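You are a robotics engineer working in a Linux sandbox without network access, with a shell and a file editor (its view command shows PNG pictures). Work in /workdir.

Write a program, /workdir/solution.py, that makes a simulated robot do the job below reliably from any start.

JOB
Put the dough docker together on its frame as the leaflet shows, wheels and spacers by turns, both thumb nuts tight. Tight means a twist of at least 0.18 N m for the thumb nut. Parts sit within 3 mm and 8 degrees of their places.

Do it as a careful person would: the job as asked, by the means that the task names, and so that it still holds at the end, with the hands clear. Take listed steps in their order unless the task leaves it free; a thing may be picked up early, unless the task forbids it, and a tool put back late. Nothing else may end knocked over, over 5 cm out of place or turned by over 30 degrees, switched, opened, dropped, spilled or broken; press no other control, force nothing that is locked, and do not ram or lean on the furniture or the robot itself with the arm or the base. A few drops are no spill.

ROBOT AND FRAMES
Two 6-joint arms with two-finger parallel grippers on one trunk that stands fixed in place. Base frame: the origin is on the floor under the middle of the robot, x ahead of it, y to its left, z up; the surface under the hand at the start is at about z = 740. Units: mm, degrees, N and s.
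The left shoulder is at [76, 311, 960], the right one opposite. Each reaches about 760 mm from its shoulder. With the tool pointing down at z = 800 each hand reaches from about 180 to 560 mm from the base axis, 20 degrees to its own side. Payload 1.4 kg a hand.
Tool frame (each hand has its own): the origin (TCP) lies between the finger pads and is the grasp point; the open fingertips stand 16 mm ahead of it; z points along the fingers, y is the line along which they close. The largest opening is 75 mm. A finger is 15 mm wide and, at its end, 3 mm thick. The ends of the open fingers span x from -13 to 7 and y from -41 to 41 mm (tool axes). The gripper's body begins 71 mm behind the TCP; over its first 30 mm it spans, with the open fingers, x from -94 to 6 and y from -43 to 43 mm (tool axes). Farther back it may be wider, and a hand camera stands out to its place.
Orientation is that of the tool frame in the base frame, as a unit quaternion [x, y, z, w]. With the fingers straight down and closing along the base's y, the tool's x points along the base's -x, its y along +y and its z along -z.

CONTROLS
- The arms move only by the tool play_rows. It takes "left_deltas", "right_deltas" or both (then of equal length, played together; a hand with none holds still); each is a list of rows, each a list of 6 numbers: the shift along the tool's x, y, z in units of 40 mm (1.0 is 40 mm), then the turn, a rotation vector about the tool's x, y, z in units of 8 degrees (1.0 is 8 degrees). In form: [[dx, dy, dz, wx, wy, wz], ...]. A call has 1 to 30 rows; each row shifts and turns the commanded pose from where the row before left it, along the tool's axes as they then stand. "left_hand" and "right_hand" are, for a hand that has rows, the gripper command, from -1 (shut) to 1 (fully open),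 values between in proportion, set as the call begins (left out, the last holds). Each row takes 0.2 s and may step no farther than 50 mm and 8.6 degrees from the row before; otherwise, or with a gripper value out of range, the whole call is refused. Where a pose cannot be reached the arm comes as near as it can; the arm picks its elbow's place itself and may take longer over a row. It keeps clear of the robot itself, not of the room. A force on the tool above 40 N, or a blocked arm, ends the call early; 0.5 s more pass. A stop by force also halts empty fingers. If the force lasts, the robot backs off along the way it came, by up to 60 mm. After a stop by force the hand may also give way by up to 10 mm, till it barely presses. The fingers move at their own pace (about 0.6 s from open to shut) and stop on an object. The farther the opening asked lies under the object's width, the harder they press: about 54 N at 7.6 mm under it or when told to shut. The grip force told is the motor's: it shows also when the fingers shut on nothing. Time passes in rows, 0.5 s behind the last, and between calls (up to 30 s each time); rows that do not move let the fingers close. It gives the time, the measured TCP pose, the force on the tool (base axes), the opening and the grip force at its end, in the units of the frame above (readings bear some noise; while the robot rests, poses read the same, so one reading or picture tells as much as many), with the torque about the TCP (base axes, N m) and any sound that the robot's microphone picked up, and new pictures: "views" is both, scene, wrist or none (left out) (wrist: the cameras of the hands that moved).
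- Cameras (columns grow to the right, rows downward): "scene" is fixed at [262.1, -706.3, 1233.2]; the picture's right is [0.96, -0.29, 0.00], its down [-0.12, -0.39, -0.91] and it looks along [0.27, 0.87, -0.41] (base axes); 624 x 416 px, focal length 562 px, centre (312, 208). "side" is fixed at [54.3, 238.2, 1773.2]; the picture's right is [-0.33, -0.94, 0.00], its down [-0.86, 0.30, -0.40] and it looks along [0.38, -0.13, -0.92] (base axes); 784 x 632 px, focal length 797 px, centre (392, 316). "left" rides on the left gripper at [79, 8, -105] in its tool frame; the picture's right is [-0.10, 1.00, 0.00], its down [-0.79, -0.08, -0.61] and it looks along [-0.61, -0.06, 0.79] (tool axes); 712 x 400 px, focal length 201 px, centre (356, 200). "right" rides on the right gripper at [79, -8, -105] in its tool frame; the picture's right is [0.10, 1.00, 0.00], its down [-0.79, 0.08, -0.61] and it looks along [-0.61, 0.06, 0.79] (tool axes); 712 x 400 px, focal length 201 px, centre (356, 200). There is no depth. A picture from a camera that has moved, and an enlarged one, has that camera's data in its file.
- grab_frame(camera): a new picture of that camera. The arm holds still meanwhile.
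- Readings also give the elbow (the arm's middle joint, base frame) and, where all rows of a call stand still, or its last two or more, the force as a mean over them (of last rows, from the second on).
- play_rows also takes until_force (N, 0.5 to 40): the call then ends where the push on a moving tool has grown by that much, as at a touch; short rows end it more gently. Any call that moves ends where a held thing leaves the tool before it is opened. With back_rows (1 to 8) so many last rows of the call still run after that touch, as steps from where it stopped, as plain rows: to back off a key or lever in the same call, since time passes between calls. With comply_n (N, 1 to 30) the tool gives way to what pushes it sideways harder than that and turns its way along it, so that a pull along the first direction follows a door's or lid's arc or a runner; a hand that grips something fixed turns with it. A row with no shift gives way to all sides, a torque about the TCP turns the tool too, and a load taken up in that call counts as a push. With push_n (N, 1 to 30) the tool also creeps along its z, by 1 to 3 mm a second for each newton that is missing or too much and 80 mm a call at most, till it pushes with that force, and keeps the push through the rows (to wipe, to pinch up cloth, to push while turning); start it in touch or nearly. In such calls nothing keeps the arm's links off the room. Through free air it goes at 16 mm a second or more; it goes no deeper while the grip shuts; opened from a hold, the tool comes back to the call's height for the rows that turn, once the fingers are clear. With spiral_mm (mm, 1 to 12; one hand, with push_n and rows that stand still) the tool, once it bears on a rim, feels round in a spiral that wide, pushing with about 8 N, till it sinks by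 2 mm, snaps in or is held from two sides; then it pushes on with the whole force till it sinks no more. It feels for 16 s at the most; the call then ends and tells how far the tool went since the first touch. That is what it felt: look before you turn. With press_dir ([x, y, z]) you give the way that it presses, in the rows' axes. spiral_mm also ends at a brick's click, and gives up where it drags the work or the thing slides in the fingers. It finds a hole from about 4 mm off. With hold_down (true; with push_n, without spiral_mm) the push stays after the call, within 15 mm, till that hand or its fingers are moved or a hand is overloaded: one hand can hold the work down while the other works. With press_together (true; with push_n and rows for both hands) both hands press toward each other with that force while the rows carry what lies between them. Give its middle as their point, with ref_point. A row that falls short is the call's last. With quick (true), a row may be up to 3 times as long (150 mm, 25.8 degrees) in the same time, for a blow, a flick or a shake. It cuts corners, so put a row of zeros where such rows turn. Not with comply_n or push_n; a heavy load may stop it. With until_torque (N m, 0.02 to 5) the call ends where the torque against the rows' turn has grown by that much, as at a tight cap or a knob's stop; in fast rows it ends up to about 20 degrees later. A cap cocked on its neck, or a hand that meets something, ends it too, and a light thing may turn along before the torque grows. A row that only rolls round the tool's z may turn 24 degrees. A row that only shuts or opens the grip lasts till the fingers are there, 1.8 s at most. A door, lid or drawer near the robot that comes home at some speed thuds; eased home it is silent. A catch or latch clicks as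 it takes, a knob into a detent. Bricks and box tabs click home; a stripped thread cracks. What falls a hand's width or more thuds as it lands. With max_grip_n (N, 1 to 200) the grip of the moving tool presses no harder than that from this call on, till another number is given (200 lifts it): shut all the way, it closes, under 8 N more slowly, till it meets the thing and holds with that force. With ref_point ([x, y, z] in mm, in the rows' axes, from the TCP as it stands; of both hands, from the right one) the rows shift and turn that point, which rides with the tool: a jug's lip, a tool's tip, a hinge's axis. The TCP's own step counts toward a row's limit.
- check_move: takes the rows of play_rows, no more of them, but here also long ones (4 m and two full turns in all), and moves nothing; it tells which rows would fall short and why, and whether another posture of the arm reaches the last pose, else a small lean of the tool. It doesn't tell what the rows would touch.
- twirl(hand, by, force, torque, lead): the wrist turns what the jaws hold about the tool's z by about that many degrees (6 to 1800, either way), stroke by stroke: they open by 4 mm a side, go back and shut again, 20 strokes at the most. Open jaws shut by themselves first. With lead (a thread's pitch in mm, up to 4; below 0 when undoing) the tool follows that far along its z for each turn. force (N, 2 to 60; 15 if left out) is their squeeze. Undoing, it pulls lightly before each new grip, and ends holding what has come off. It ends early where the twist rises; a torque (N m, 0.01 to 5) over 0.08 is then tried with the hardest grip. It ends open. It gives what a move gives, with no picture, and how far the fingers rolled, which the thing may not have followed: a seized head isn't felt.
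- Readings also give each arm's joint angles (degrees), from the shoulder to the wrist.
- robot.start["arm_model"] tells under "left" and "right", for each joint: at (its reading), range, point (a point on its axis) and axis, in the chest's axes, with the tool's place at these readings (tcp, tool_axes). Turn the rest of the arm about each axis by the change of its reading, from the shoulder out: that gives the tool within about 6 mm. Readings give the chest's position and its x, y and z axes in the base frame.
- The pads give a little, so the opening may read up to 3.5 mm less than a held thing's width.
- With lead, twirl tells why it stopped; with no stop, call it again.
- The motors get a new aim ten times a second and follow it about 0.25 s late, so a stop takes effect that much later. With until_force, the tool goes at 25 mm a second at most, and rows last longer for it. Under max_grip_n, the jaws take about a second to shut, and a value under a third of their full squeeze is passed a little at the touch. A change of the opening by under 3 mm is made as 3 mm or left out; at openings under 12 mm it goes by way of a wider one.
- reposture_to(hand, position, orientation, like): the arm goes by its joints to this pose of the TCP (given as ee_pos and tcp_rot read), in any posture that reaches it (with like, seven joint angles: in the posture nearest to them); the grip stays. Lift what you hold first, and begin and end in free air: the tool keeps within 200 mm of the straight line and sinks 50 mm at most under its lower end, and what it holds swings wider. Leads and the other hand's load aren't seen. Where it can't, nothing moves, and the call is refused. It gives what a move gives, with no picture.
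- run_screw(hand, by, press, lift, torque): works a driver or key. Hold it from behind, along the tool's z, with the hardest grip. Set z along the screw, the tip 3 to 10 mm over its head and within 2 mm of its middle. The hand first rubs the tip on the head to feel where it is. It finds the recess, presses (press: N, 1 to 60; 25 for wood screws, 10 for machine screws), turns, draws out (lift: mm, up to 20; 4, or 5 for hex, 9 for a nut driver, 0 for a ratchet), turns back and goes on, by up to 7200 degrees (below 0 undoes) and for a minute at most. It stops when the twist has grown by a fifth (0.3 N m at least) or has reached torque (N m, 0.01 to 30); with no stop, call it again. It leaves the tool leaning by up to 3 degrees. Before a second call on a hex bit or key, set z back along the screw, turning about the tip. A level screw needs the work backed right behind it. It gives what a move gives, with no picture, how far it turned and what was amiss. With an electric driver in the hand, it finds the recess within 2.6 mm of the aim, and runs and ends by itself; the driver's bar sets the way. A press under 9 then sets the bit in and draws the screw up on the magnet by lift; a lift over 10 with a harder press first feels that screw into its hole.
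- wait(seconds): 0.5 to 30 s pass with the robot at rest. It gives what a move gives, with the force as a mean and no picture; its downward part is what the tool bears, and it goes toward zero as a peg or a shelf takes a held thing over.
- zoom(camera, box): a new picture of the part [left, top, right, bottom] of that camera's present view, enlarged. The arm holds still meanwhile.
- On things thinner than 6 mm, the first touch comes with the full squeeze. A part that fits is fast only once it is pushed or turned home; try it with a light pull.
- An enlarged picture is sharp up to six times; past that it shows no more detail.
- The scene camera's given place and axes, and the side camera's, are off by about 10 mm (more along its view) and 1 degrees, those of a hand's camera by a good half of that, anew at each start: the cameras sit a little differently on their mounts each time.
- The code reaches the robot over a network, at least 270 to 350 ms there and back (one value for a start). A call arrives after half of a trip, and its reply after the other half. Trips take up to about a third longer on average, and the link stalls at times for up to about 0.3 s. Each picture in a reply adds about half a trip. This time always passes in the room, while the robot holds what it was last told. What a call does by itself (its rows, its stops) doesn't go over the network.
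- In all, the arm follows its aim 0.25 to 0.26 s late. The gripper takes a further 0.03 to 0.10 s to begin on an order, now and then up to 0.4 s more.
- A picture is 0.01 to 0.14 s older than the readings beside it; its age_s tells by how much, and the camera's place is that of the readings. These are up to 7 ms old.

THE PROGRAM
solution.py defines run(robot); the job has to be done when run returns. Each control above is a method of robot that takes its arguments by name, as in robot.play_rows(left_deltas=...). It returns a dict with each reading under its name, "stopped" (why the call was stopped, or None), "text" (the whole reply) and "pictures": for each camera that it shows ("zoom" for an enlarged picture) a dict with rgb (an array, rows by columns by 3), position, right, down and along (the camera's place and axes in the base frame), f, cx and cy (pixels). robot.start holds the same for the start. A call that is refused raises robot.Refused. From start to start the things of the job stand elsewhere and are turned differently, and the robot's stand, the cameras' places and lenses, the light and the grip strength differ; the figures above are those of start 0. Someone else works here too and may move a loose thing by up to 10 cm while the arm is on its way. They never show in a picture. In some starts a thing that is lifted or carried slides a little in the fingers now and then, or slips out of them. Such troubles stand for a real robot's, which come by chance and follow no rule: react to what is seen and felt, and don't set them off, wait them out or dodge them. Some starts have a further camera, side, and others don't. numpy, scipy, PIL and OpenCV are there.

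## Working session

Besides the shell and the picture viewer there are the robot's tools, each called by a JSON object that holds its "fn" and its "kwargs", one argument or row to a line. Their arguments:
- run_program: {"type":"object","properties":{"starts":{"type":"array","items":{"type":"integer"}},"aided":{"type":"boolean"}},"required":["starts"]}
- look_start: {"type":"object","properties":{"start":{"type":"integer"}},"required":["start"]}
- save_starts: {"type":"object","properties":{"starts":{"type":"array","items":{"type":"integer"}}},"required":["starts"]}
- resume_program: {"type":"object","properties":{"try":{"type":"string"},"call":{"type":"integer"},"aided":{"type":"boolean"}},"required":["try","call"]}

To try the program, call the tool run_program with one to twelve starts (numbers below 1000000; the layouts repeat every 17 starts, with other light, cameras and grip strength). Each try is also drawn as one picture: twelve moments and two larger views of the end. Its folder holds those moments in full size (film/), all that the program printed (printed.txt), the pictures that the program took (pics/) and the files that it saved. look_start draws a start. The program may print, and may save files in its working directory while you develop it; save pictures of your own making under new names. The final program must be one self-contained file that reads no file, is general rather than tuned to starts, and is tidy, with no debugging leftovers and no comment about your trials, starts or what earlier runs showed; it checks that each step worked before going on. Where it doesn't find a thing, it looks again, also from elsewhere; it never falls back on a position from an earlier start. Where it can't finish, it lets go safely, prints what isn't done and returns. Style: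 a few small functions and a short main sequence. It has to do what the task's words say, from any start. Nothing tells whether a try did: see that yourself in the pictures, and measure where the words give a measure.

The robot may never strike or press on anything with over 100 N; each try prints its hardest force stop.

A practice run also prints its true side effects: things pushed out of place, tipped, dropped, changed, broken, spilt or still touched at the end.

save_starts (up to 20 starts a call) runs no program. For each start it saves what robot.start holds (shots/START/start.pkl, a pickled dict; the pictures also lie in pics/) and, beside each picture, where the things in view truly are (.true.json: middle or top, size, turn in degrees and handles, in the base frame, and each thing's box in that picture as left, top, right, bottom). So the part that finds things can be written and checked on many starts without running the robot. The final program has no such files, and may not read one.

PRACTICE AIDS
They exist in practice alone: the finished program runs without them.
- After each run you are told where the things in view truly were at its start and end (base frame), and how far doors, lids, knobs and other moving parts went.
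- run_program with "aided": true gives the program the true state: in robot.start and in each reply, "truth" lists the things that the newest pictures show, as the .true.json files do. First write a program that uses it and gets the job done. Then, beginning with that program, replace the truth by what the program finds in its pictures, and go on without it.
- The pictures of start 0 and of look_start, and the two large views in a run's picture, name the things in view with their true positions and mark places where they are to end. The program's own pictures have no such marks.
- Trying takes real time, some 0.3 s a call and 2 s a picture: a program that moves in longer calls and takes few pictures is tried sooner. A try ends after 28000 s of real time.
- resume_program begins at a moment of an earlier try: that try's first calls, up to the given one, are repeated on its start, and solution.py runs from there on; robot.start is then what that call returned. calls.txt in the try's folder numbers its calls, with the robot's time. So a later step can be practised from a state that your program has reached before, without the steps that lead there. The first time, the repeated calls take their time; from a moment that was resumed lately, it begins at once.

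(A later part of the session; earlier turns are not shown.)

```bash
cd /workdir; cat src/d_arm.py src/e_calib.py
```

```text
# ---------------------------------------------------------------- an arm

JOINTS = [0, 1, 3, 4, 5, 6]
ELBOW_LEAST = 24 * DEG      # the arm is all but straight there
FRICTION = np.array([0.12, 0.28, 0.1, 0.05, 0.14, 0.19]) * DEG      # how far each joint trails its aim


def in_plane(v, out):
    """Vectors in an arm's upright plane, as complex numbers: height + outwards * i."""
    return v[..., 2] + 1j * (v * out).sum(-1)


class Arm:
    """One arm with its camera. Poses are true ones: the readings corrected by the calibration."""

    def __init__(self, robot, side):
        self.robot, self.side = robot, side
        start, model = robot.start, robot.start['arm_model'][side]
        chest = pose(np.array(start['chest axes']).T, start['chest position'])
        self.zero = np.array(model['at'])[JOINTS] * DEG
        self.limits = np.array(model['range'])[JOINTS].T * DEG
        self.limits[0, 2] = ELBOW_LEAST
        self.points = apply(chest, np.array(model['point'])[JOINTS])
        self.axes = unit(np.array(model['axis'])[JOINTS] @ chest[:3, :3].T)
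        self.home = chest @ pose(Rotation.from_matrix(np.array(model['tool_axes']).T).as_matrix(), model['tcp'])
        self.base, self.out = self.points[0] * [1, 1, 0], np.cross(self.axes[1], Z)
        wrist = self.points[4] + (self.points[5] - self.points[4]) @ self.axes[4] * self.axes[4]
        bends = in_plane(np.vstack([self.points[1:4], wrist]) - self.base, self.out)
        self.wrist, self.shoulder, self.links = at(inv(self.home), wrist), bends[0], np.diff(bends)
        self.offsets, self.lead, self.sag = np.zeros((3, 6))
        self.take(start)
        self.target = self.aim = self.angles(self.read_pose)
        self.lens = Picture(start['pictures'][side])
        self.mount = self.nominal_mount = inv(self.read_pose) @ self.lens.read_pose

    def take(self, reply):
        self.read_pose = pose(Rotation.from_quat(reply[self.side + '_tcp_rot']).as_matrix(),
                              reply[self.side + '_ee_pos'])
        self.opening, self.reply = reply[self.side + '_grip_width'], reply

    # kinematics

    def forward(self, q):
        """The tool's pose at these joint angles."""
        T, turns = np.eye(4), rot((q - self.zero)[..., None] * self.axes)
        for k, point in enumerate(self.points):
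            T = T @ pose(turns[..., k, :, :], point - turns[..., k, :, :] @ point)
        return T @ self.home

    def angles(self, goal):
        """The joint angles for tool poses; the arm is stretched out where they are too far away."""
        wrist = at(goal, self.wrist) - self.base
        out = unit(wrist * [1, 1, 0])
        way = np.exp(1j * np.angle(in_plane(goal[..., :3, 2], out)))
        upper, fore, last = abs(self.links)
        span = in_plane(wrist, out) - last * way - self.shoulder
        cos = (upper ** 2 + abs(span) ** 2 - fore ** 2) / (2 * upper * abs(span))
        elbow = upper * span / abs(span) * np.exp(-1j * np.arccos(np.clip(cos, -1, 1)))
        pitches = np.angle(np.stack([elbow, span - elbow, way], -1) / self.links)
        swivel = (bearing(out) - bearing(self.out))[..., None] * self.axes[0, 2]
        arm = rot(swivel * self.axes[0]) @ rot(pitches[..., 2:] * self.axes[1])
        rest = np.swapaxes(arm, -1, -2) @ goal[..., :3, :3] @ self.home[:3, :3].T
        yaw = angle_about(self.axes[4], self.axes[5], rest @ self.axes[5])
        roll = angle_about(self.axes[5], self.axes[4] @ rest, self.axes[4])
        turns = np.concatenate([swivel, np.diff(pitches, prepend=0), np.stack([yaw, roll], -1)], -1)
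        middle = self.limits.mean(0)
        return middle + wrap(self.zero + turns - middle)

    def room(self, goal):
        """How far the joints stay from their limits at these true poses; below zero is out of reach."""
        q = self.angles(goal) - self.offsets
        return np.minimum(q - self.limits[0], self.limits[1] - q).min(-1)

    def azimuth(self, point):
        return bearing(point - self.base)

    @property
    def pose(self):
        return self.forward(self.angles(self.read_pose) + self.offsets)

    @property
    def goal(self):
        return self.forward(self.target + self.offsets)

    @property
    def miss(self):
        return (self.pose - self.goal)[:3, 3]

    # motion

    def command(self, rows, opening=None, **options):
        if opening is not None:
            options[self.side + '_hand'] = float(np.clip(opening / 37.5 - 1, -1, 1))
        self.take(self.robot.play_rows(**{self.side + '_deltas': np.round(rows, 6).tolist()}, **options))
        if self.reply['stopped']:
            self.target = self.aim = self.angles(self.read_pose)
        return not self.reply['stopped']

    def play(self, path, free=True, **options):
        """Goes through these true poses, a row each, aiming off for friction and sag; tells whether all ran.

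        After a free move, what it fell short by is taken into the sag.
        """
        for first in range(0, len(path), 30):
            aims = [self.aim]
            for q in self.angles(np.asarray(path[first:first + 30])) - self.offsets:
                self.lead = np.clip(self.lead + 3 * (q - self.target), -FRICTION, FRICTION)
                self.target, self.aim = q, q + self.lead + self.sag
                aims.append(self.aim)
            aims = self.forward(np.array(aims))
            if not self.command(twist(inv(aims[:-1]) @ aims[1:]) / np.repeat([40, 8 * DEG], 3), **options):
                return False
        if free:
            gain = np.clip(0.25 * norm(self.miss), 0.35, 0.8)
            self.sag += gain * np.clip(self.target - self.angles(self.read_pose), -0.7 * DEG, 0.7 * DEG)
        return True

    def move(self, *goals, mm=30, deg=6, **options):
        """Goes straight through the goals, in rows of about that size."""
        path = [self.goal]
        for goal in goals:
            path += list(between(path[-1], goal, mm, deg))
        return self.play(path[1:], **options)

    def settle(self, within=1.0, tries=4):
        """Makes up for what is left of the way."""
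        for _ in range(tries):
            if norm(self.miss) > within:
                self.move(self.goal)

    def swing(self, goal, **options):
        """Goes to the goal along a straight line of the joint angles."""
        a, b = self.target + self.offsets, self.angles(goal)
        marks = self.forward(np.linspace(a, b, int(2 + abs(b - a).max() / (15 * DEG))))
        return self.move(*marks[1:], mm=38, deg=7, **options)

    def grip(self, opening, rows=3, **options):
        self.command(np.zeros((rows, 6)), opening, **options)

    # seeing

    @property
    def camera(self):
        return self.pose @ self.mount

    def look(self, points=None):
        """A picture, enlarged on these points, with the camera's true pose; it waits for the arm to rest."""
        box = np.r_[0, 0, self.lens.size]
        if points is not None:
            pixels = np.clip(self.lens.project(apply(inv(self.camera), points)), 0, self.lens.size)
            size = self.lens.size * np.clip((np.ptp(pixels, axis=0) / self.lens.size).max(), 1 / 6, 1)
            corner = np.clip((pixels.min(0) + pixels.max(0) - size) / 2, 0, self.lens.size - size)
            box = np.r_[corner, corner + size]
        for _ in range(4):
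            picture = Picture(self.robot.zoom(camera=self.side, box=box.tolist())['pictures']['zoom'])
            before, self.read_pose = self.read_pose, picture.read_pose @ inv(self.nominal_mount)
            if norm(before[:3, 3] - self.read_pose[:3, 3]) < 1:
                break
        picture.joints, picture.pose = self.angles(self.read_pose), self.camera
        return picture


def corners(T, half):
    return apply(T, (np.array(list(np.ndindex(2, 2, 2))) * 2 - 1) * np.asarray(half, float))


# ---------------------------------------------------------------- calibration

# Views of the nest: towards it and sideways (mm), height above it, heading and tilt (degrees).
CALIBRATION_VIEWS = [(-130, 0, 200, 0, 20), (-140, 90, 150, -35, 22), (-150, 0, 80, 0, 18), (-190, 0, 130, 0, 42),
                     (-140, -90, 150, 35, 22), (-80, -40, 170, 0, 24), (-130, 40, 120, 10, 35)]


def sight_nest(arm, nest, doubt):
    """A picture with the nest's pose in it, or None; doubt is how far off it may look (radians)."""
    picture = arm.look(corners(shifted(nest, 10 * Z), np.array([45, 75, 25]) + 150 * doubt))
    T = slide(nest_outline, picture, inv(picture.pose) @ nest, picture.f * doubt)
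    for reaches in ((20, 14, 9, 5), (9, 5, 3, 3)):
        T, share, information = fit(nest_outline, picture, T, [30, 30, 30, 0.2, 0.2, 0.2], reaches)
    return (arm, picture, T, information) if share > 0.6 else None


def sight_fingers(arm):
    """The camera's mount, from the outline of the open fingers."""
    picture = arm.look(corners(pose(p=arm.pose[:3, 3] - 8 * arm.pose[:3, 2]), 0) + np.array(
        [[s * 58, t * 30] for s in (-1, 1) for t in (-1, 1)] * 2) @ arm.camera[:3, :2].T)
    outline = finger_outline(arm.opening)
    T = slide(lambda eye: outline, picture, inv(arm.nominal_mount), 0.08 * picture.f)
    T = pose(inv(arm.nominal_mount)[:3, :3], T[:3, 3])
    T, share, _ = fit(lambda eye: outline, picture, T, [8, 8, 8, 0.008, 0.008, 0.008], (20, 14, 9, 5, 3, 3))
    return T if share > 0.6 else None


def adjust(arms, nest, sightings, fingers):
    """Finds the joint offsets, the cameras' mounts and the nest's place that agree best with all views."""
    slack = np.diag(np.repeat([0.7, 0.15 * DEG], 3) ** 2)
    scales = [np.linalg.cholesky(inv(inv(information) + slack)).T for *_, information in sightings]

    def unpack(x):
        place = shifted(nest @ pose(rot(x[2] * Z)), [x[0], x[1], 0])
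        return place, {arm: (part[:6], arm.nominal_mount @ untwist(part[6:]))
                       for arm, part in zip(arms, x[3:].reshape(-1, 12))}

    def misfit(x):
        place, own = unpack(x)
        views = [scale @ twist(inv(arm.forward(picture.joints + own[arm][0]) @ own[arm][1] @ T) @ place)
                 for (arm, picture, T, _), scale in zip(sightings, scales)]
        tips = [twist(inv(T) @ inv(own[arm][1])) / np.repeat([0.15, 0.01], 3) for arm, T in fingers]
        return np.concatenate(views + tips + [x / spread])

    spread = np.r_[50, 50, 0.1, np.tile(np.repeat([0.02, 0.04, 5, 0.01], [1, 5, 3, 3]), len(arms))]
    result = least_squares(misfit, 0 * spread, x_scale=spread, loss='soft_l1', f_scale=2, max_nfev=15)
    place, own = unpack(result.x)
    for arm in arms:
        arm.offsets, arm.mount = own[arm]
    DBG('calib', result.x[:3], [np.degrees(a.offsets) for a in arms], 'rms', result.fun[:6 * len(sightings)].std())
    return place


def calibrate(arms, nest):
    """Looks at the nest from several sides with each arm; returns its exact place."""
    sightings, fingers = [], []
    for arm in arms:
        azimuth = arm.azimuth(nest[:3, 3])
        own = []
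        for ahead, aside, up, heading, tilt in CALIBRATION_VIEWS:
            spot = nest[:3, 3] + rot(azimuth * Z) @ [ahead, aside, up]
            arm.swing(pointing(spot, azimuth + heading * DEG, tilt * DEG), opening=75)
            if arm not in dict(fingers) and (T := sight_fingers(arm)) is not None:
                fingers.append((arm, T))
            if sighting := sight_nest(arm, nest, 0.05 if own else 0.17):
                own.append(sighting)
                if len(own) == 1:
                    nest = adjust(arms, nest, sightings + own, fingers)
        if len(own) < 4 or arm not in dict(fingers):
            raise Trouble(f'the {arm.side} arm could not be calibrated')
        sightings += own
        nest = adjust(arms, nest, sightings, fingers)
        park(arm)
    return nest


def park(arm):
    azimuth = np.sign(arm.base[1]) * 12 * DEG
    arm.swing(pointing(arm.base + rot(azimuth * Z) @ [230, 0, 990], azimuth, 10 * DEG))
```

```bash
cd /workdir; cat exp6.py
```

```text
PICS=[]
def locate(arm,model,P,doubt,size,phases=(0,),name=None,sig=(.05,.05,.3)):
    p=arm.look(corners(pose(p=P[:3,3]),[size+doubt,size+doubt,10]));best=(0,None)
    for ph in phases:
        T=inv(p.pose)@P@pose(rot(ph*DEG*Z))
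        T=slide(model,p,T,p.f*doubt/T[2,3])
        for rs in((20,14,9),(9,5,3,3)):T,sh,_=fit(model,p,T,[8,8,8,*sig],rs)
        if sh>=best[0]:best=(sh,T)
    if name:save(draw(p,best[1],model)[::-1,::-1].copy(),name);PICS.append(dict(name=name,pic=keep(p),T=best[1]))
    return p.pose@best[1],best[0]
def low_corner(t): return 5*np.sin(t)+13.5*np.cos(t)
def run(robot):
    F=np.array(truth(robot,'frame')[0]['centre'])
    l,a=arms=[Arm(robot,h) for h in('left','right')]
    for b in arms:park(b)
    nest=calibrate([a],pose(p=[F[0],F[1],759]));dump_state(arms,nest);off=nest[:3,3]-np.r_[F[:2],759]
    tip=at(nest,[0,26,107]);t=38*DEG
    for n,(word,model,size,phases) in enumerate((('wheel',wheel_outline,28,(0,12,24)),('spacer',spacer_outline,10,(0,)))):
        c=min((np.array(x['centre']) for x in truth(robot,word)),key=lambda c:norm(c-[400,-150,746]))+off
        az=a.azimuth(c);a.swing(pointing(c+[0,0,170],az,t),opening=2*size+12);a.move(pointing(c+[0,0,50],az,t))
        P,sh=locate(a,model,pose(p=c),15,size,phases,f'{word}0');DBG(word,P[:3,3],sh)
        h=az+(wrap(bearing(P[:3,0])-az,36*DEG) if n==0 else 0)   # a spike along the heading: gaps to both sides
        G=pointing(P[:3,3]+rot(h*Z)@[-6,0,low_corner(t)-6],h,t)  # tips on the table
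        a.move(shifted(G,20*Z));a.move(shifted(G,12*Z))
        P,sh=locate(a,model,P,5,size,name=f'{word}1');DBG(word,P[:3,3],sh)
        G=pointing(P[:3,3]+rot(h*Z)@[-6,0,low_corner(t)-6],h,t)
        a.move(shifted(G,6*Z));cmd=a.pose[2,3]-G[2,3]
        for i in range(9 if n==0 else 0):
            a.move(shifted(a.pose,-1.5*Z));cmd-=1.5;DBG('touch cmd',cmd,'z',a.pose[2,3]-G[2,3],a.reply['right_ft_force'])
        if n==0:a.move(shifted(G,20*Z));a.move(shifted(G,8*Z))
        a.move(shifted(G,1.2*Z),mm=3);DBG('at',a.pose[:3,3]-G[:3,3])
        fixed_zoom(robot,'scene',P[:3,3],35,f'{word}s0')
        a.grip(0,6,max_grip_n=25);DBG('width',a.opening,a.reply['right_grasp_force'])
        fixed_zoom(robot,'scene',P[:3,3],35,f'{word}s1')
        held=inv(a.pose)@P
        a.move(shifted(a.pose,40*Z),mm=15)
        W,sh=locate(a,model,a.pose@held,5,size,(0,-8,8) if n==0 else (0,),f'{word}2',(.1,.1,.3));DBG('in hand',sh,W[:3,3]-(a.pose@held)[:3,3],np.degrees(rotvec(inv(W)[:3,:3]@(a.pose@held)[:3,:3])),a.opening)
        held=inv(a.pose)@W;a.move(shifted(a.pose,130*Z))
        az=a.azimuth(tip);R=pointing(tip,az,t)@held;R=turned(R,turn_onto(R[:3,2],Z),R[:3,3])
        goal=lambda up,d=(0,0,0):pose(R[:3,:3],tip+rot(az*Z)@np.array(d)+[0,0,6+up])@inv(held)
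        a.swing(goal(30));a.move(goal(14))
        W,sh=locate(a,model,a.pose@held,4,size,name=f'{word}3');DBG('hover',sh,W[:3,3]-(a.pose@held)[:3,3]);
        PICS.append(dict(name='studs',pic=keep(a.look(corners(shifted(nest,90*Z),[10,35,25])))))
        for k,d in enumerate([(0,0,0),(1.5,0,0),(0,1.5,0),(-1.5,0,0),(0,-1.5,0),(2.5,0,0),(0,2.5,0),(-2.5,0,0),(0,-2.5,0),(0,0,0)]):
            a.move(goal(14,d));a.move(goal(7,d));a.move(goal(3,d))
            e=lambda:rot(-az*Z)@((a.pose@held)[:3,3]-tip-6*Z)
            e0=e();f0=a.reply['right_ft_force']
            ok=a.move(goal(-8,d),mm=1.5,until_force=6)
            DBG('try',d,'from',e0,'to',e(),'f',f0,a.reply['right_ft_force'],a.reply['stopped'])
            fixed_zoom(robot,'scene',tip-25*Z,45,f'{word}t{k}')
            W,sh=locate(a,model,a.pose@held,4,size,name=f'{word}u{k}',sig=(.1,.1,.3));DBG('   slip',sh,rot(-az*Z)@(W[:3,3]-(a.pose@held)[:3,3]),np.degrees(rot(-az*Z)@turn_onto((a.pose@held)[:3,2],W[:3,2])))
            if k<9:a.move(shifted(a.pose,22*Z),mm=3)
        ok=a.move(goal(-45),mm=3,until_force=8);DBG('deep',e(),a.reply['right_ft_force'],a.reply['stopped']);fixed_zoom(robot,'scene',tip-45*Z,55,f'{word}d0')
        a.grip(a.opening+10,4);fixed_zoom(robot,'scene',tip-45*Z,55,f'{word}d1')
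        a.move(shifted(a.pose,70*Z),mm=10)
    park(a);pickle.dump(PICS,open('log.pkl','wb'))
```

View /workdir/start0/pics/000_scene.png

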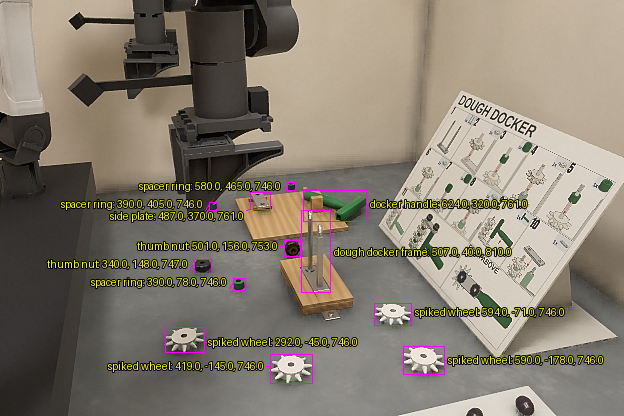

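View /workdir/m_side0.png

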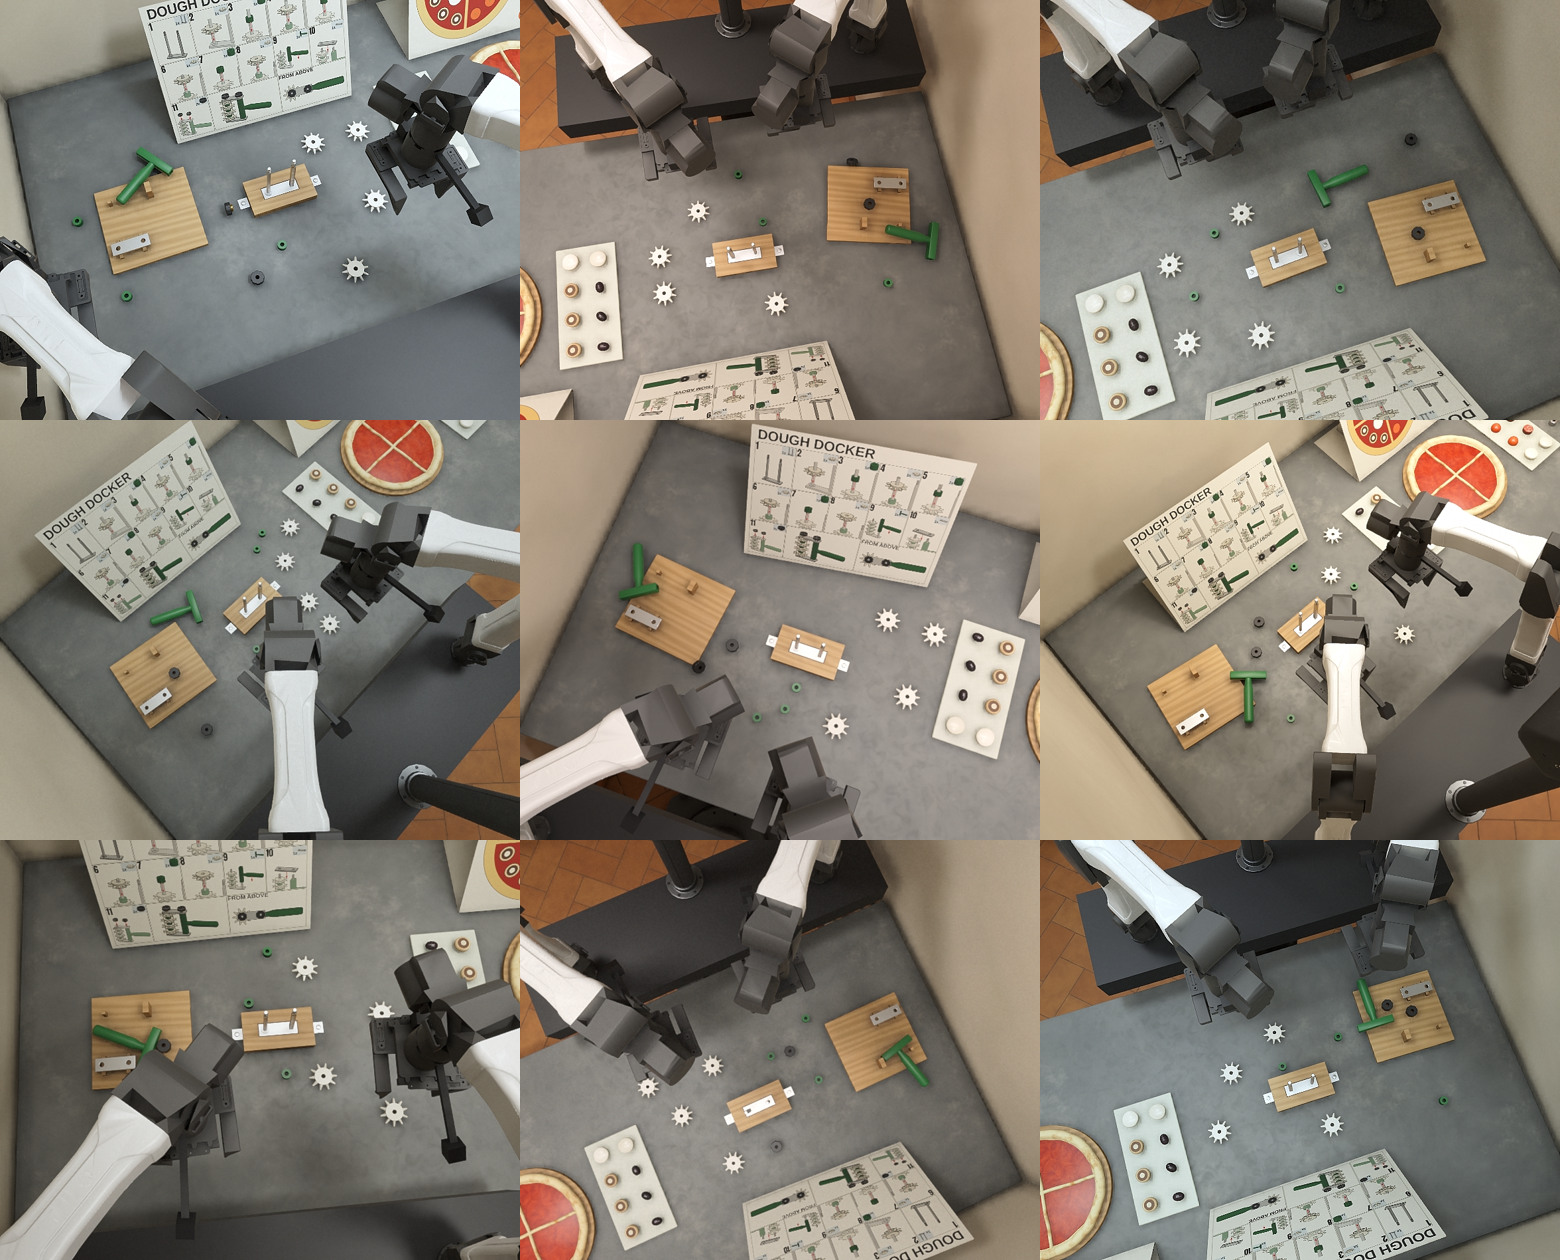

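```bash
cd /workdir; cat dump.py; python3 dump.py | head -150; cat exp5.py
```

```text
import json,glob,pickle
for s in range(17):
    seen={}
    for f in sorted(glob.glob(f'shots/{s}/pics/*.true.json')):
        for t in json.load(open(f))['things']:
            seen[(t['name'],tuple(t.get('centre',t.get('top',[]))))]=t
    print('--- start',s)
    for k in sorted(seen):
        t=seen[k]
        if any(w in t['name'] for w in ['wheel','spacer','docker','plate','nut']):
            print('  ',t['name'],t.get('centre'),t['size'],'yaw',t['yaw'],'tilt',t['tilt'],t['foot_top_z'], {k:v for k,v in t.items() if k not in ('name','centre','size','yaw','tilt','foot_top_z','box')} or '')
    print('   other:',sorted(set(k[0] for k in seen if not any(w in k[0] for w in ['wheel','spacer','docker','plate','nut']))))
--- start 0
   docker handle [624.0, 320.0, 761.0] [128.0, 23.0, 89.0] yaw 126.0 tilt 87 [747.0, 775.0] 
   dough docker frame [507.0, 40.0, 810.0] [78.0, 26.0, 112.0] yaw -90.0 tilt 0 [754.0, 866.0] 
   side plate [487.0, 370.0, 761.0] [78.0, 26.0, 5.0] yaw -90.0 tilt 0 [759.0, 764.0] 
   spacer ring [390.0, 78.0, 746.0] [19.0, 18.0, 12.0] yaw 87.0 tilt 0 [740.0, 752.0] 
   spacer ring [390.0, 405.0, 746.0] [19.0, 18.0, 12.0] yaw -1.0 tilt 0 [740.0, 752.0] 
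   spacer ring [580.0, 465.0, 746.0] [19.0, 18.0, 12.0] yaw -176.0 tilt 0 [740.0, 752.0] 
   spiked wheel [292.0, -45.0, 746.0] [55.0, 53.0, 12.0] yaw -132.0 tilt 0 [740.0, 752.0] 
   spiked wheel [419.0, -145.0, 746.0] [55.0, 53.0, 12.0] yaw -114.0 tilt 0 [740.0, 752.0] 
   spiked wheel [590.0, -178.0, 746.0] [55.0, 53.0, 12.0] yaw 177.0 tilt 0 [740.0, 752.0] 
   spiked wheel [594.0, -71.0, 746.0] [55.0, 53.0, 12.0] yaw 95.0 tilt 0 [740.0, 752.0] 
   thumb nut [340.0, 148.0, 747.0] [28.0, 27.0, 15.0] yaw -34.0 tilt 0 [740.0, 755.0] 
   thumb nut [501.0, 156.0, 753.0] [28.0, 27.0, 15.0] yaw 176.0 tilt 90 [734.0, 772.0] 
   other: ['black olive', 'mozzarella slice', 'mushroom cap']
--- start 1
   docker handle [526.0, 334.0, 763.0] [128.0, 23.0, 89.0] yaw -111.0 tilt 90 [738.0, 788.0] 
   dough docker frame [507.0, -60.0, 810.0] [78.0, 26.0, 112.0] yaw -90.0 tilt 0 [754.0, 866.0] 
   side plate [391.0, 314.0, 761.0] [78.0, 26.0, 5.0] yaw -102.0 tilt 0 [759.0, 764.0] 
   spacer ring [304.0, -47.0, 746.0] [19.0, 18.0, 12.0] yaw 149.0 tilt 0 [740.0, 752.0] 
   spacer ring [433.0, -5.0, 746.0] [19.0, 18.0, 12.0] yaw 70.0 tilt 0 [740.0, 752.0] 
   spacer ring [624.0, 259.0, 746.0] [19.0, 18.0, 12.0] yaw 94.0 tilt 0 [740.0, 752.0] 
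   spiked wheel [381.0, -155.0, 746.0] [55.0, 53.0, 12.0] yaw 104.0 tilt 0 [740.0, 752.0] 
   spiked wheel [477.0, -257.0, 746.0] [55.0, 53.0, 12.0] yaw 18.0 tilt 0 [740.0, 752.0] 
   spiked wheel [563.0, -255.0, 746.0] [55.0, 53.0, 12.0] yaw 71.0 tilt 0 [740.0, 752.0] 
   spiked wheel [629.0, -4.0, 746.0] [55.0, 53.0, 12.0] yaw 73.0 tilt 0 [740.0, 752.0] 
   thumb nut [320.0, 237.0, 752.0] [28.0, 27.0, 15.0] yaw -128.0 tilt 45 [733.0, 771.0] 
   thumb nut [434.0, 254.0, 757.0] [28.0, 27.0, 15.0] yaw 144.0 tilt 0 [750.0, 765.0] 
   other: ['black olive', 'mozzarella slice', 'parts board']
--- start 2
   docker handle [382.0, 111.0, 751.0] [128.0, 23.0, 89.0] yaw 93.0 tilt 87 [738.0, 765.0] 
   dough docker frame [507.0, -60.0, 810.0] [78.0, 26.0, 112.0] yaw -90.0 tilt 0 [754.0, 866.0] 
   side plate [511.0, 289.0, 761.0] [78.0, 26.0, 5.0] yaw -95.0 tilt 0 [759.0, 764.0] 
   spacer ring [400.0, -190.0, 746.0] [19.0, 18.0, 12.0] yaw -151.0 tilt 0 [740.0, 752.0] 
   spacer ring [513.0, -270.0, 746.0] [19.0, 18.0, 12.0] yaw -109.0 tilt 0 [740.0, 752.0] 
   spacer ring [604.0, 17.0, 746.0] [19.0, 18.0, 12.0] yaw 113.0 tilt 0 [740.0, 752.0] 
   spiked wheel [378.0, -121.0, 746.0] [55.0, 53.0, 12.0] yaw 34.0 tilt 0 [740.0, 752.0] 
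   spiked wheel [432.0, -298.0, 746.0] [55.0, 53.0, 12.0] yaw -140.0 tilt 0 [740.0, 752.0] 
   spiked wheel [597.0, -309.0, 746.0] [55.0, 53.0, 12.0] yaw -87.0 tilt 0 [740.0, 752.0] 
   spiked wheel [636.0, -166.0, 746.0] [55.0, 53.0, 12.0] yaw 154.0 tilt 0 [740.0, 752.0] 
   thumb nut [348.0, 297.0, 747.0] [28.0, 27.0, 15.0] yaw -174.0 tilt 0 [740.0, 755.0] 
   thumb nut [557.0, 214.0, 757.0] [28.0, 27.0, 15.0] yaw -159.0 tilt 0 [750.0, 765.0] 
   other: ['black olive', 'mozzarella slice', 'parts board']
--- start 3
   docker handle [637.0, 100.0, 751.0] [128.0, 23.0, 89.0] yaw 65.0 tilt 87 [738.0, 765.0] 
   dough docker frame [507.0, -60.0, 810.0] [78.0, 26.0, 112.0] yaw -90.0 tilt 0 [754.0, 866.0] 
   side plate [501.0, 283.0, 761.0] [78.0, 26.0, 5.0] yaw -99.0 tilt 0 [759.0, 764.0] 
   spacer ring [419.0, 16.0, 746.0] [19.0, 18.0, 12.0] yaw 146.0 tilt 0 [740.0, 752.0] 
   spacer ring [615.0, -182.0, 746.0] [19.0, 18.0, 12.0] yaw 146.0 tilt 0 [740.0, 752.0] 
   spacer ring [639.0, -227.0, 746.0] [19.0, 18.0, 12.0] yaw -132.0 tilt 0 [740.0, 752.0] 
   spiked wheel [331.0, -166.0, 746.0] [55.0, 53.0, 12.0] yaw 169.0 tilt 0 [740.0, 752.0] 
   spiked wheel [412.0, -171.0, 746.0] [55.0, 53.0, 12.0] yaw 179.0 tilt 0 [740.0, 752.0] 
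   spiked wheel [535.0, -211.0, 746.0] [55.0, 53.0, 12.0] yaw 5.0 tilt 0 [740.0, 752.0] 
   spiked wheel [597.0, -295.0, 746.0] [55.0, 53.0, 12.0] yaw -73.0 tilt 0 [740.0, 752.0] 
   thumb nut [364.0, 242.0, 747.0] [28.0, 27.0, 15.0] yaw -34.0 tilt 0 [740.0, 755.0] 
   thumb nut [520.0, 204.0, 757.0] [28.0, 27.0, 15.0] yaw 159.0 tilt 0 [750.0, 765.0] 
   other: ['black olive', 'mozzarella slice', 'parts board']
--- start 4
   docker handle [610.0, 356.0, 758.0] [128.0, 23.0, 89.0] yaw 26.0 tilt 76 [729.0, 787.0] 
   dough docker frame [557.0, -60.0, 810.0] [78.0, 26.0, 112.0] yaw -90.0 tilt 0 [754.0, 866.0] 
   side plate [511.0, 302.0, 761.0] [78.0, 26.0, 5.0] yaw -97.0 tilt 0 [759.0, 764.0] 
   spacer ring [391.0, -4.0, 746.0] [19.0, 18.0, 12.0] yaw 166.0 tilt 0 [740.0, 752.0] 
   spacer ring [427.0, -53.0, 746.0] [19.0, 18.0, 12.0] yaw 103.0 tilt 0 [740.0, 752.0] 
   spacer ring [477.0, -61.0, 746.0] [19.0, 18.0, 12.0] yaw -40.0 tilt 0 [740.0, 752.0] 
   spiked wheel [428.0, -165.0, 746.0] [55.0, 53.0, 12.0] yaw -108.0 tilt 0 [740.0, 752.0] 
   spiked wheel [536.0, -289.0, 746.0] [55.0, 53.0, 12.0] yaw 178.0 tilt 0 [740.0, 752.0] 
   spiked wheel [684.0, -203.0, 746.0] [55.0, 53.0, 12.0] yaw -2.0 tilt 0 [740.0, 752.0] 
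   spiked wheel [686.0, -309.0, 746.0] [55.0, 53.0, 12.0] yaw 177.0 tilt 0 [740.0, 752.0] 
   thumb nut [450.0, 151.0, 753.0] [28.0, 27.0, 15.0] yaw 44.0 tilt 51 [734.0, 771.0] 
   thumb nut [518.0, 99.0, 747.0] [28.0, 27.0, 15.0] yaw -107.0 tilt 0 [740.0, 755.0] 
   other: ['parts board']
--- start 5
   docker handle [464.0, 178.0, 761.0] [128.0, 23.0, 89.0] yaw 140.0 tilt 81 [743.0, 780.0] 
   dough docker frame [507.0, -60.0, 810.0] [78.0, 26.0, 112.0] yaw -90.0 tilt 0 [754.0, 866.0] 
   side plate [508.0, 317.0, 761.0] [78.0, 26.0, 5.0] yaw -99.0 tilt 0 [759.0, 764.0] 
   spacer ring [357.0, 136.0, 746.0] [19.0, 18.0, 12.0] yaw -63.0 tilt 0 [740.0, 752.0] 
   spacer ring [506.0, -227.0, 746.0] [19.0, 18.0, 12.0] yaw -54.0 tilt 0 [740.0, 752.0] 
   spacer ring [657.0, -149.0, 746.0] [19.0, 18.0, 12.0] yaw 22.0 tilt 0 [740.0, 752.0] 
   spiked wheel [321.0, -226.0, 746.0] [55.0, 53.0, 12.0] yaw 145.0 tilt 0 [740.0, 752.0] 
   spiked wheel [361.0, -49.0, 746.0] [55.0, 53.0, 12.0] yaw 100.0 tilt 0 [740.0, 752.0] 
   spiked wheel [573.0, -205.0, 746.0] [55.0, 53.0, 12.0] yaw 100.0 tilt 0 [740.0, 752.0] 
   spiked wheel [658.0, -295.0, 746.0] [55.0, 53.0, 12.0] yaw 96.0 tilt 0 [740.0, 752.0] 
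   thumb nut [541.0, 86.0, 747.0] [28.0, 27.0, 15.0] yaw -148.0 tilt 0 [740.0, 755.0] 
   thumb nut [599.0, 27.0, 747.0] [28.0, 27.0, 15.0] yaw -73.0 tilt 0 [740.0, 755.0] 
   other: ['black olive', 'mozzarella slice', 'mushroom cap']
--- start 6
   docker handle [510.0, 246.0, 761.0] [128.0, 23.0, 89.0] yaw 64.0 tilt 87 [747.0, 775.0] 
   dough docker frame [507.0, -60.0, 810.0] [78.0, 26.0, 112.0] yaw -90.0 tilt 0 [754.0, 866.0] 
   side plate [464.0, 263.0, 761.0] [78.0, 26.0, 5.0] yaw -90.0 tilt 0 [759.0, 764.0] 
   spacer ring [416.0, -68.0, 746.0] [19.0, 18.0, 12.0] yaw -25.0 tilt 0 [740.0, 752.0] 
   spacer ring [569.0, -7.0, 746.0] [19.0, 18.0, 12.0] yaw -107.0 tilt 0 [740.0, 752.0] 
   spacer ring [679.0, -55.0, 746.0] [19.0, 18.0, 12.0] yaw 174.0 tilt 0 [740.0, 752.0] 
   spiked wheel [323.0, -268.0, 746.0] [55.0, 53.0, 12.0] yaw -116.0 tilt 0 [740.0, 752.0] 
   spiked wheel [404.0, -139.0, 746.0] [55.0, 53.0, 12.0] yaw 17.0 tilt 0 [740.0, 752.0] 
   spiked wheel [522.0, -273.0, 746.0] [55.0, 53.0, 12.0] yaw 124.0 tilt 0 [740.0, 752.0] 
   spiked wheel [636.0, -130.0, 746.0] [55.0, 53.0, 12.0] yaw -119.0 tilt 0 [740.0, 752.0] 
   thumb nut [432.0, 68.0, 747.0] [28.0, 27.0, 15.0] yaw 65.0 tilt 0 [740.0, 755.0] 
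   thumb nut [492.0, 168.0, 757.0] [28.0, 27.0, 15.0] yaw -96.0 tilt 0 [750.0, 765.0] 
   other: ['black olive', 'mozzarella slice', 'parts board']
--- start 7
   docker handle [570.0, 326.0, 761.0] [128.0, 23.0, 89.0] yaw 14.0 tilt 87 [747.0, 775.0] 
   dough docker frame [507.0, -60.0, 810.0] [78.0, 26.0, 112.0] yaw -90.0 tilt 0 [754.0, 866.0] 
   side plate [430.0, 326.0, 761.0] [78.0, 26.0, 5.0] yaw -90.0 tilt 0 [759.0, 764.0] 
   spacer ring [354.0, 138.0, 746.0] [19.0, 18.0, 12.0] yaw -153.0 tilt 0 [740.0, 752.0] 
   spacer ring [406.0, 17.0, 746.0] [19.0, 18.0, 12.0] yaw 134.0 tilt 0 [740.0, 752.0] 
   spacer ring [509.0, 103.0, 746.0] [19.0, 18.0, 12.0] yaw 147.0 tilt 0 [740.0, 752.0] 
   spiked wheel [349.0, -296.0, 746.0] [55.0, 53.0, 12.0] yaw 124.0 tilt 0 [740.0, 752.0] 
   spiked wheel [367.0, -127.0, 746.0] [55.0, 53.0, 12.0] yaw -43.0 tilt 0 [740.0, 752.0] 
   spiked wheel [450.0, -247.0, 746.0] [55.0, 53.0, 12.0] yaw 158.0 tilt 0 [740.0, 752.0] 
   spiked wheel [609.0, -175.0, 746.0] [55.0, 53.0, 12.0] yaw 36.0 tilt 0 [740.0, 752.0] 
   thumb nut [414.0, 66.0, 747.0] [28.0, 27.0, 15.0] yaw 50.0 tilt 0 [740.0, 755.0] 
   thumb nut [616.0, -62.0, 747.0] [28.0, 27.0, 15.0] yaw -125.0 tilt 0 [740.0, 755.0] 
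   other: ['black olive', 'mozzarella slice', 'parts board']
--- start 8
   docker handle [362.0, 160.0, 761.0] [128.0, 23.0, 89.0] yaw 179.0 tilt 84 [746.0, 777.0] 
   dough docker frame [507.0, -60.0, 810.0] [78.0, 26.0, 112.0] yaw -90.0 tilt 0 [754.0, 866.0] 
   side plate [366.0, 285.0, 761.0] [78.0, 26.0, 5.0] yaw -91.0 tilt 0 [759.0, 764.0] 
   spacer ring [417.0, 63.0, 746.0] [19.0, 18.0, 12.0] yaw 108.0 tilt 0 [740.0, 752.0] 
   spacer ring [446.0, -88.0, 746.0] [19.0, 18.0, 12.0] yaw -117.0 tilt 0 [740.0, 752.0] 
   spacer ring [641.0, 250.0, 746.0] [19.0, 18.0, 12.0] yaw -155.0 tilt 0 [740.0, 752.0] 
   spiked wheel [360.0, -81.0, 746.0] [55.0, 53.0, 12.0] yaw 14.0 tilt 0 [740.0, 752.0] 
   spiked wheel [423.0, -210.0, 746.0] [55.0, 53.0, 12.0] yaw -129.0 tilt 0 [740.0, 752.0] 
   spiked wheel [548.0, -274.0, 746.0] [55.0, 53.0, 12.0] yaw -44.0 tilt 0 [740.0, 752.0] 
   spiked wheel [613.0, -19.0, 746.0] [55.0, 53.0, 12.0] yaw 45.0 tilt 0 [740.0, 752.0] 
   thumb nut [381.0, 202.0, 757.0] [28.0, 27.0, 15.0] yaw 158.0 tilt 0 [750.0, 765.0] 
   thumb nut [414.0, 254.0, 757.0] [28.0, 27.0, 15.0] yaw 104.0 tilt 0 [750.0, 765.0] 
   other: ['black olive', 'mozzarella slice', 'parts board']
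--- start 9
   docker handle [689.0, 10.0, 751.0] [128.0, 23.0, 89.0] yaw 92.0 tilt 87 [738.0, 765.0] 
   dough docker frame [557.0, -10.0, 810.0] [78.0, 26.0, 112.0] yaw -90.0 tilt 0 [754.0, 866.0] 
   side plate [524.0, 307.0, 761.0] [78.0, 26.0, 5.0] yaw -87.0 tilt 0 [759.0, 764.0] 
   spacer ring [589.0, 441.0, 746.0] [19.0, 18.0, 12.0] yaw 177.0 tilt 0 [740.0, 752.0] 
   spacer ring [685.0, 111.0, 746.0] [19.0, 18.0, 12.0] yaw -82.0 tilt 0 [740.0, 752.0] 
   spacer ring [765.0, 206.0, 746.0] [19.0, 18.0, 12.0] yaw -82.0 tilt 0 [740.0, 752.0] 
   spiked wheel [340.0, -190.0, 746.0] [55.0, 53.0, 12.0] yaw 133.0 tilt 0 [740.0, 752.0] 
   spiked wheel [414.0, -96.0, 746.0] [55.0, 53.0, 12.0] yaw 27.0 tilt 0 [740.0, 752.0] 
   spiked wheel [536.0, -155.0, 746.0] [55.0, 53.0, 12.0] yaw 96.0 tilt 0 [740.0, 752.0] 
   spiked wheel [551.0, -236.0, 746.0] [55.0, 53.0, 12.0] yaw -62.0 tilt 0 [740.0, 752.0] 
   thumb nut [475.0, 204.0, 753.0] [28.0, 27.0, 15.0] yaw -128.0 tilt 56 [733.0, 773.0] 
   thumb nut [568.0, 224.0, 757.0] [28.0, 27.0, 15.0] yaw -113.0 tilt 0 [750.0, 765.0] 
   other: ['black olive', 'mozzarella slice', 'parts board']
--- start 10
   docker handle [591.0, 90.0, 760.0] [128.0, 23.0, 89.0] yaw 58.0 tilt 90 [738.0, 782.0] 
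   dough docker frame [507.0, -60.0, 810.0] [78.0, 26.0, 112.0] yaw -90.0 tilt 0 [754.0, 866.0] 
   side plate [528.0, 262.0, 761.0] [78.0, 26.0, 5.0] yaw -98.0 tilt 0 [759.0, 764.0] 
   spacer ring [289.0, 212.0, 746.0] [19.0, 18.0, 12.0] yaw 174.0 tilt 0 [740.0, 752.0] 
   spacer ring [580.0, 347.0, 746.0] [19.0, 18.0, 12.0] yaw -32.0 tilt 0 [740.0, 752.0] 
   spacer ring [616.0, 31.0, 746.0] [19.0, 18.0, 12.0] yaw -141.0 tilt 0 [740.0, 752.0] 
   spiked wheel [373.0, -129.0, 746.0] [55.0, 53.0, 12.0] yaw 169.0 tilt 0 [740.0, 752.0] 
   spiked wheel [460.0, -261.0, 746.0] [55.0, 53.0, 12.0] yaw 114.0 tilt 0 [740.0, 752.0] 
   spiked wheel [574.0, -245.0, 746.0] [55.0, 53.0, 12.0] yaw 30.0 tilt 0 [740.0, 752.0] 
def run(robot):
    F=np.array(truth(robot,'frame')[0]['centre'])
    arms=[Arm(robot,h) for h in('left','right')]
    for a in arms:park(a)
    nest=calibrate(arms,pose(p=[F[0]+10,F[1]-10,759]))
    dump_state(arms,nest);off=nest[:3,3]-np.r_[F[:2],759];DBG('off',off,np.degrees(bearing(nest[:3,0])))
    things={(t['name'],tuple(t['centre'])):t for t in robot.start['truth'] if any(w in t['name'] for w in('wheel','spacer','nut','handle','side plate'))}
    log=[]
    for a in arms:
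        sg=np.sign(a.base[1])
        for az,r,z,tilt in((10,250,1030,0),(10,440,1000,20),(-32,440,1000,20),(-35,250,1030,0)):
            az=az*sg*DEG;a.swing(pointing(a.base+rot(az*Z)@[r,0,z],az,tilt*DEG),opening=75)
            log.append(dict(kind='survey',side=a.side,pic=keep(a.look())))
        for t in sorted(things.values(),key=lambda t:t['centre'][1]):
            c=np.array(t['centre'])+off
            if min(arms,key=lambda b:norm((c-b.base)[:2])) is not a:continue
            az=a.azimuth(c);r=norm((c-a.base)[:2]);big=max(t['size'])/2*1.1+8
            for back,up,tilt in((70,135,12),(35,60,35)):
                if 'spacer' not in t['name'] and 'nut' not in t['name'] and up<100 and np.random.rand()<0:continue
                G=pointing(c+rot(az*Z)@[-back,0,up],az,tilt*DEG)
                while a.room(G)<0.05: G=shifted(turned(G,-2*DEG*np.cross(Z,rot(az*Z)@X),G[:3,3]),rot(az*Z)@[-5,0,1])
                near=min(norm(np.cross(nest[:3,3]-G[:3,3],rot(az*Z)@X)[2:]),999)<95 and (G[:3,3]-nest[:3,3])@(rot(az*Z)@X)>-70
                if near:G=shifted(G,[0,0,max(0,905-G[2,3])])
                if up>100:
                    a.move(shifted(a.pose,[0,0,max(0,915-a.pose[2,3])]));a.swing(shifted(G,[0,0,max(0,915-G[2,3])]))
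                a.move(G)
                log.append(dict(kind='near',side=a.side,thing=t,guess=c,pic=keep(a.look(corners(pose(p=c),[big,big,12]))),tool=a.pose))
        a.move(shifted(a.pose,[0,0,max(0,915-a.pose[2,3])]));park(a)
    pickle.dump(log,open('log.pkl','wb'))Exception ignored on flushing sys.stdout:
BrokenPipeError: [Errno 32] Broken pipe
```

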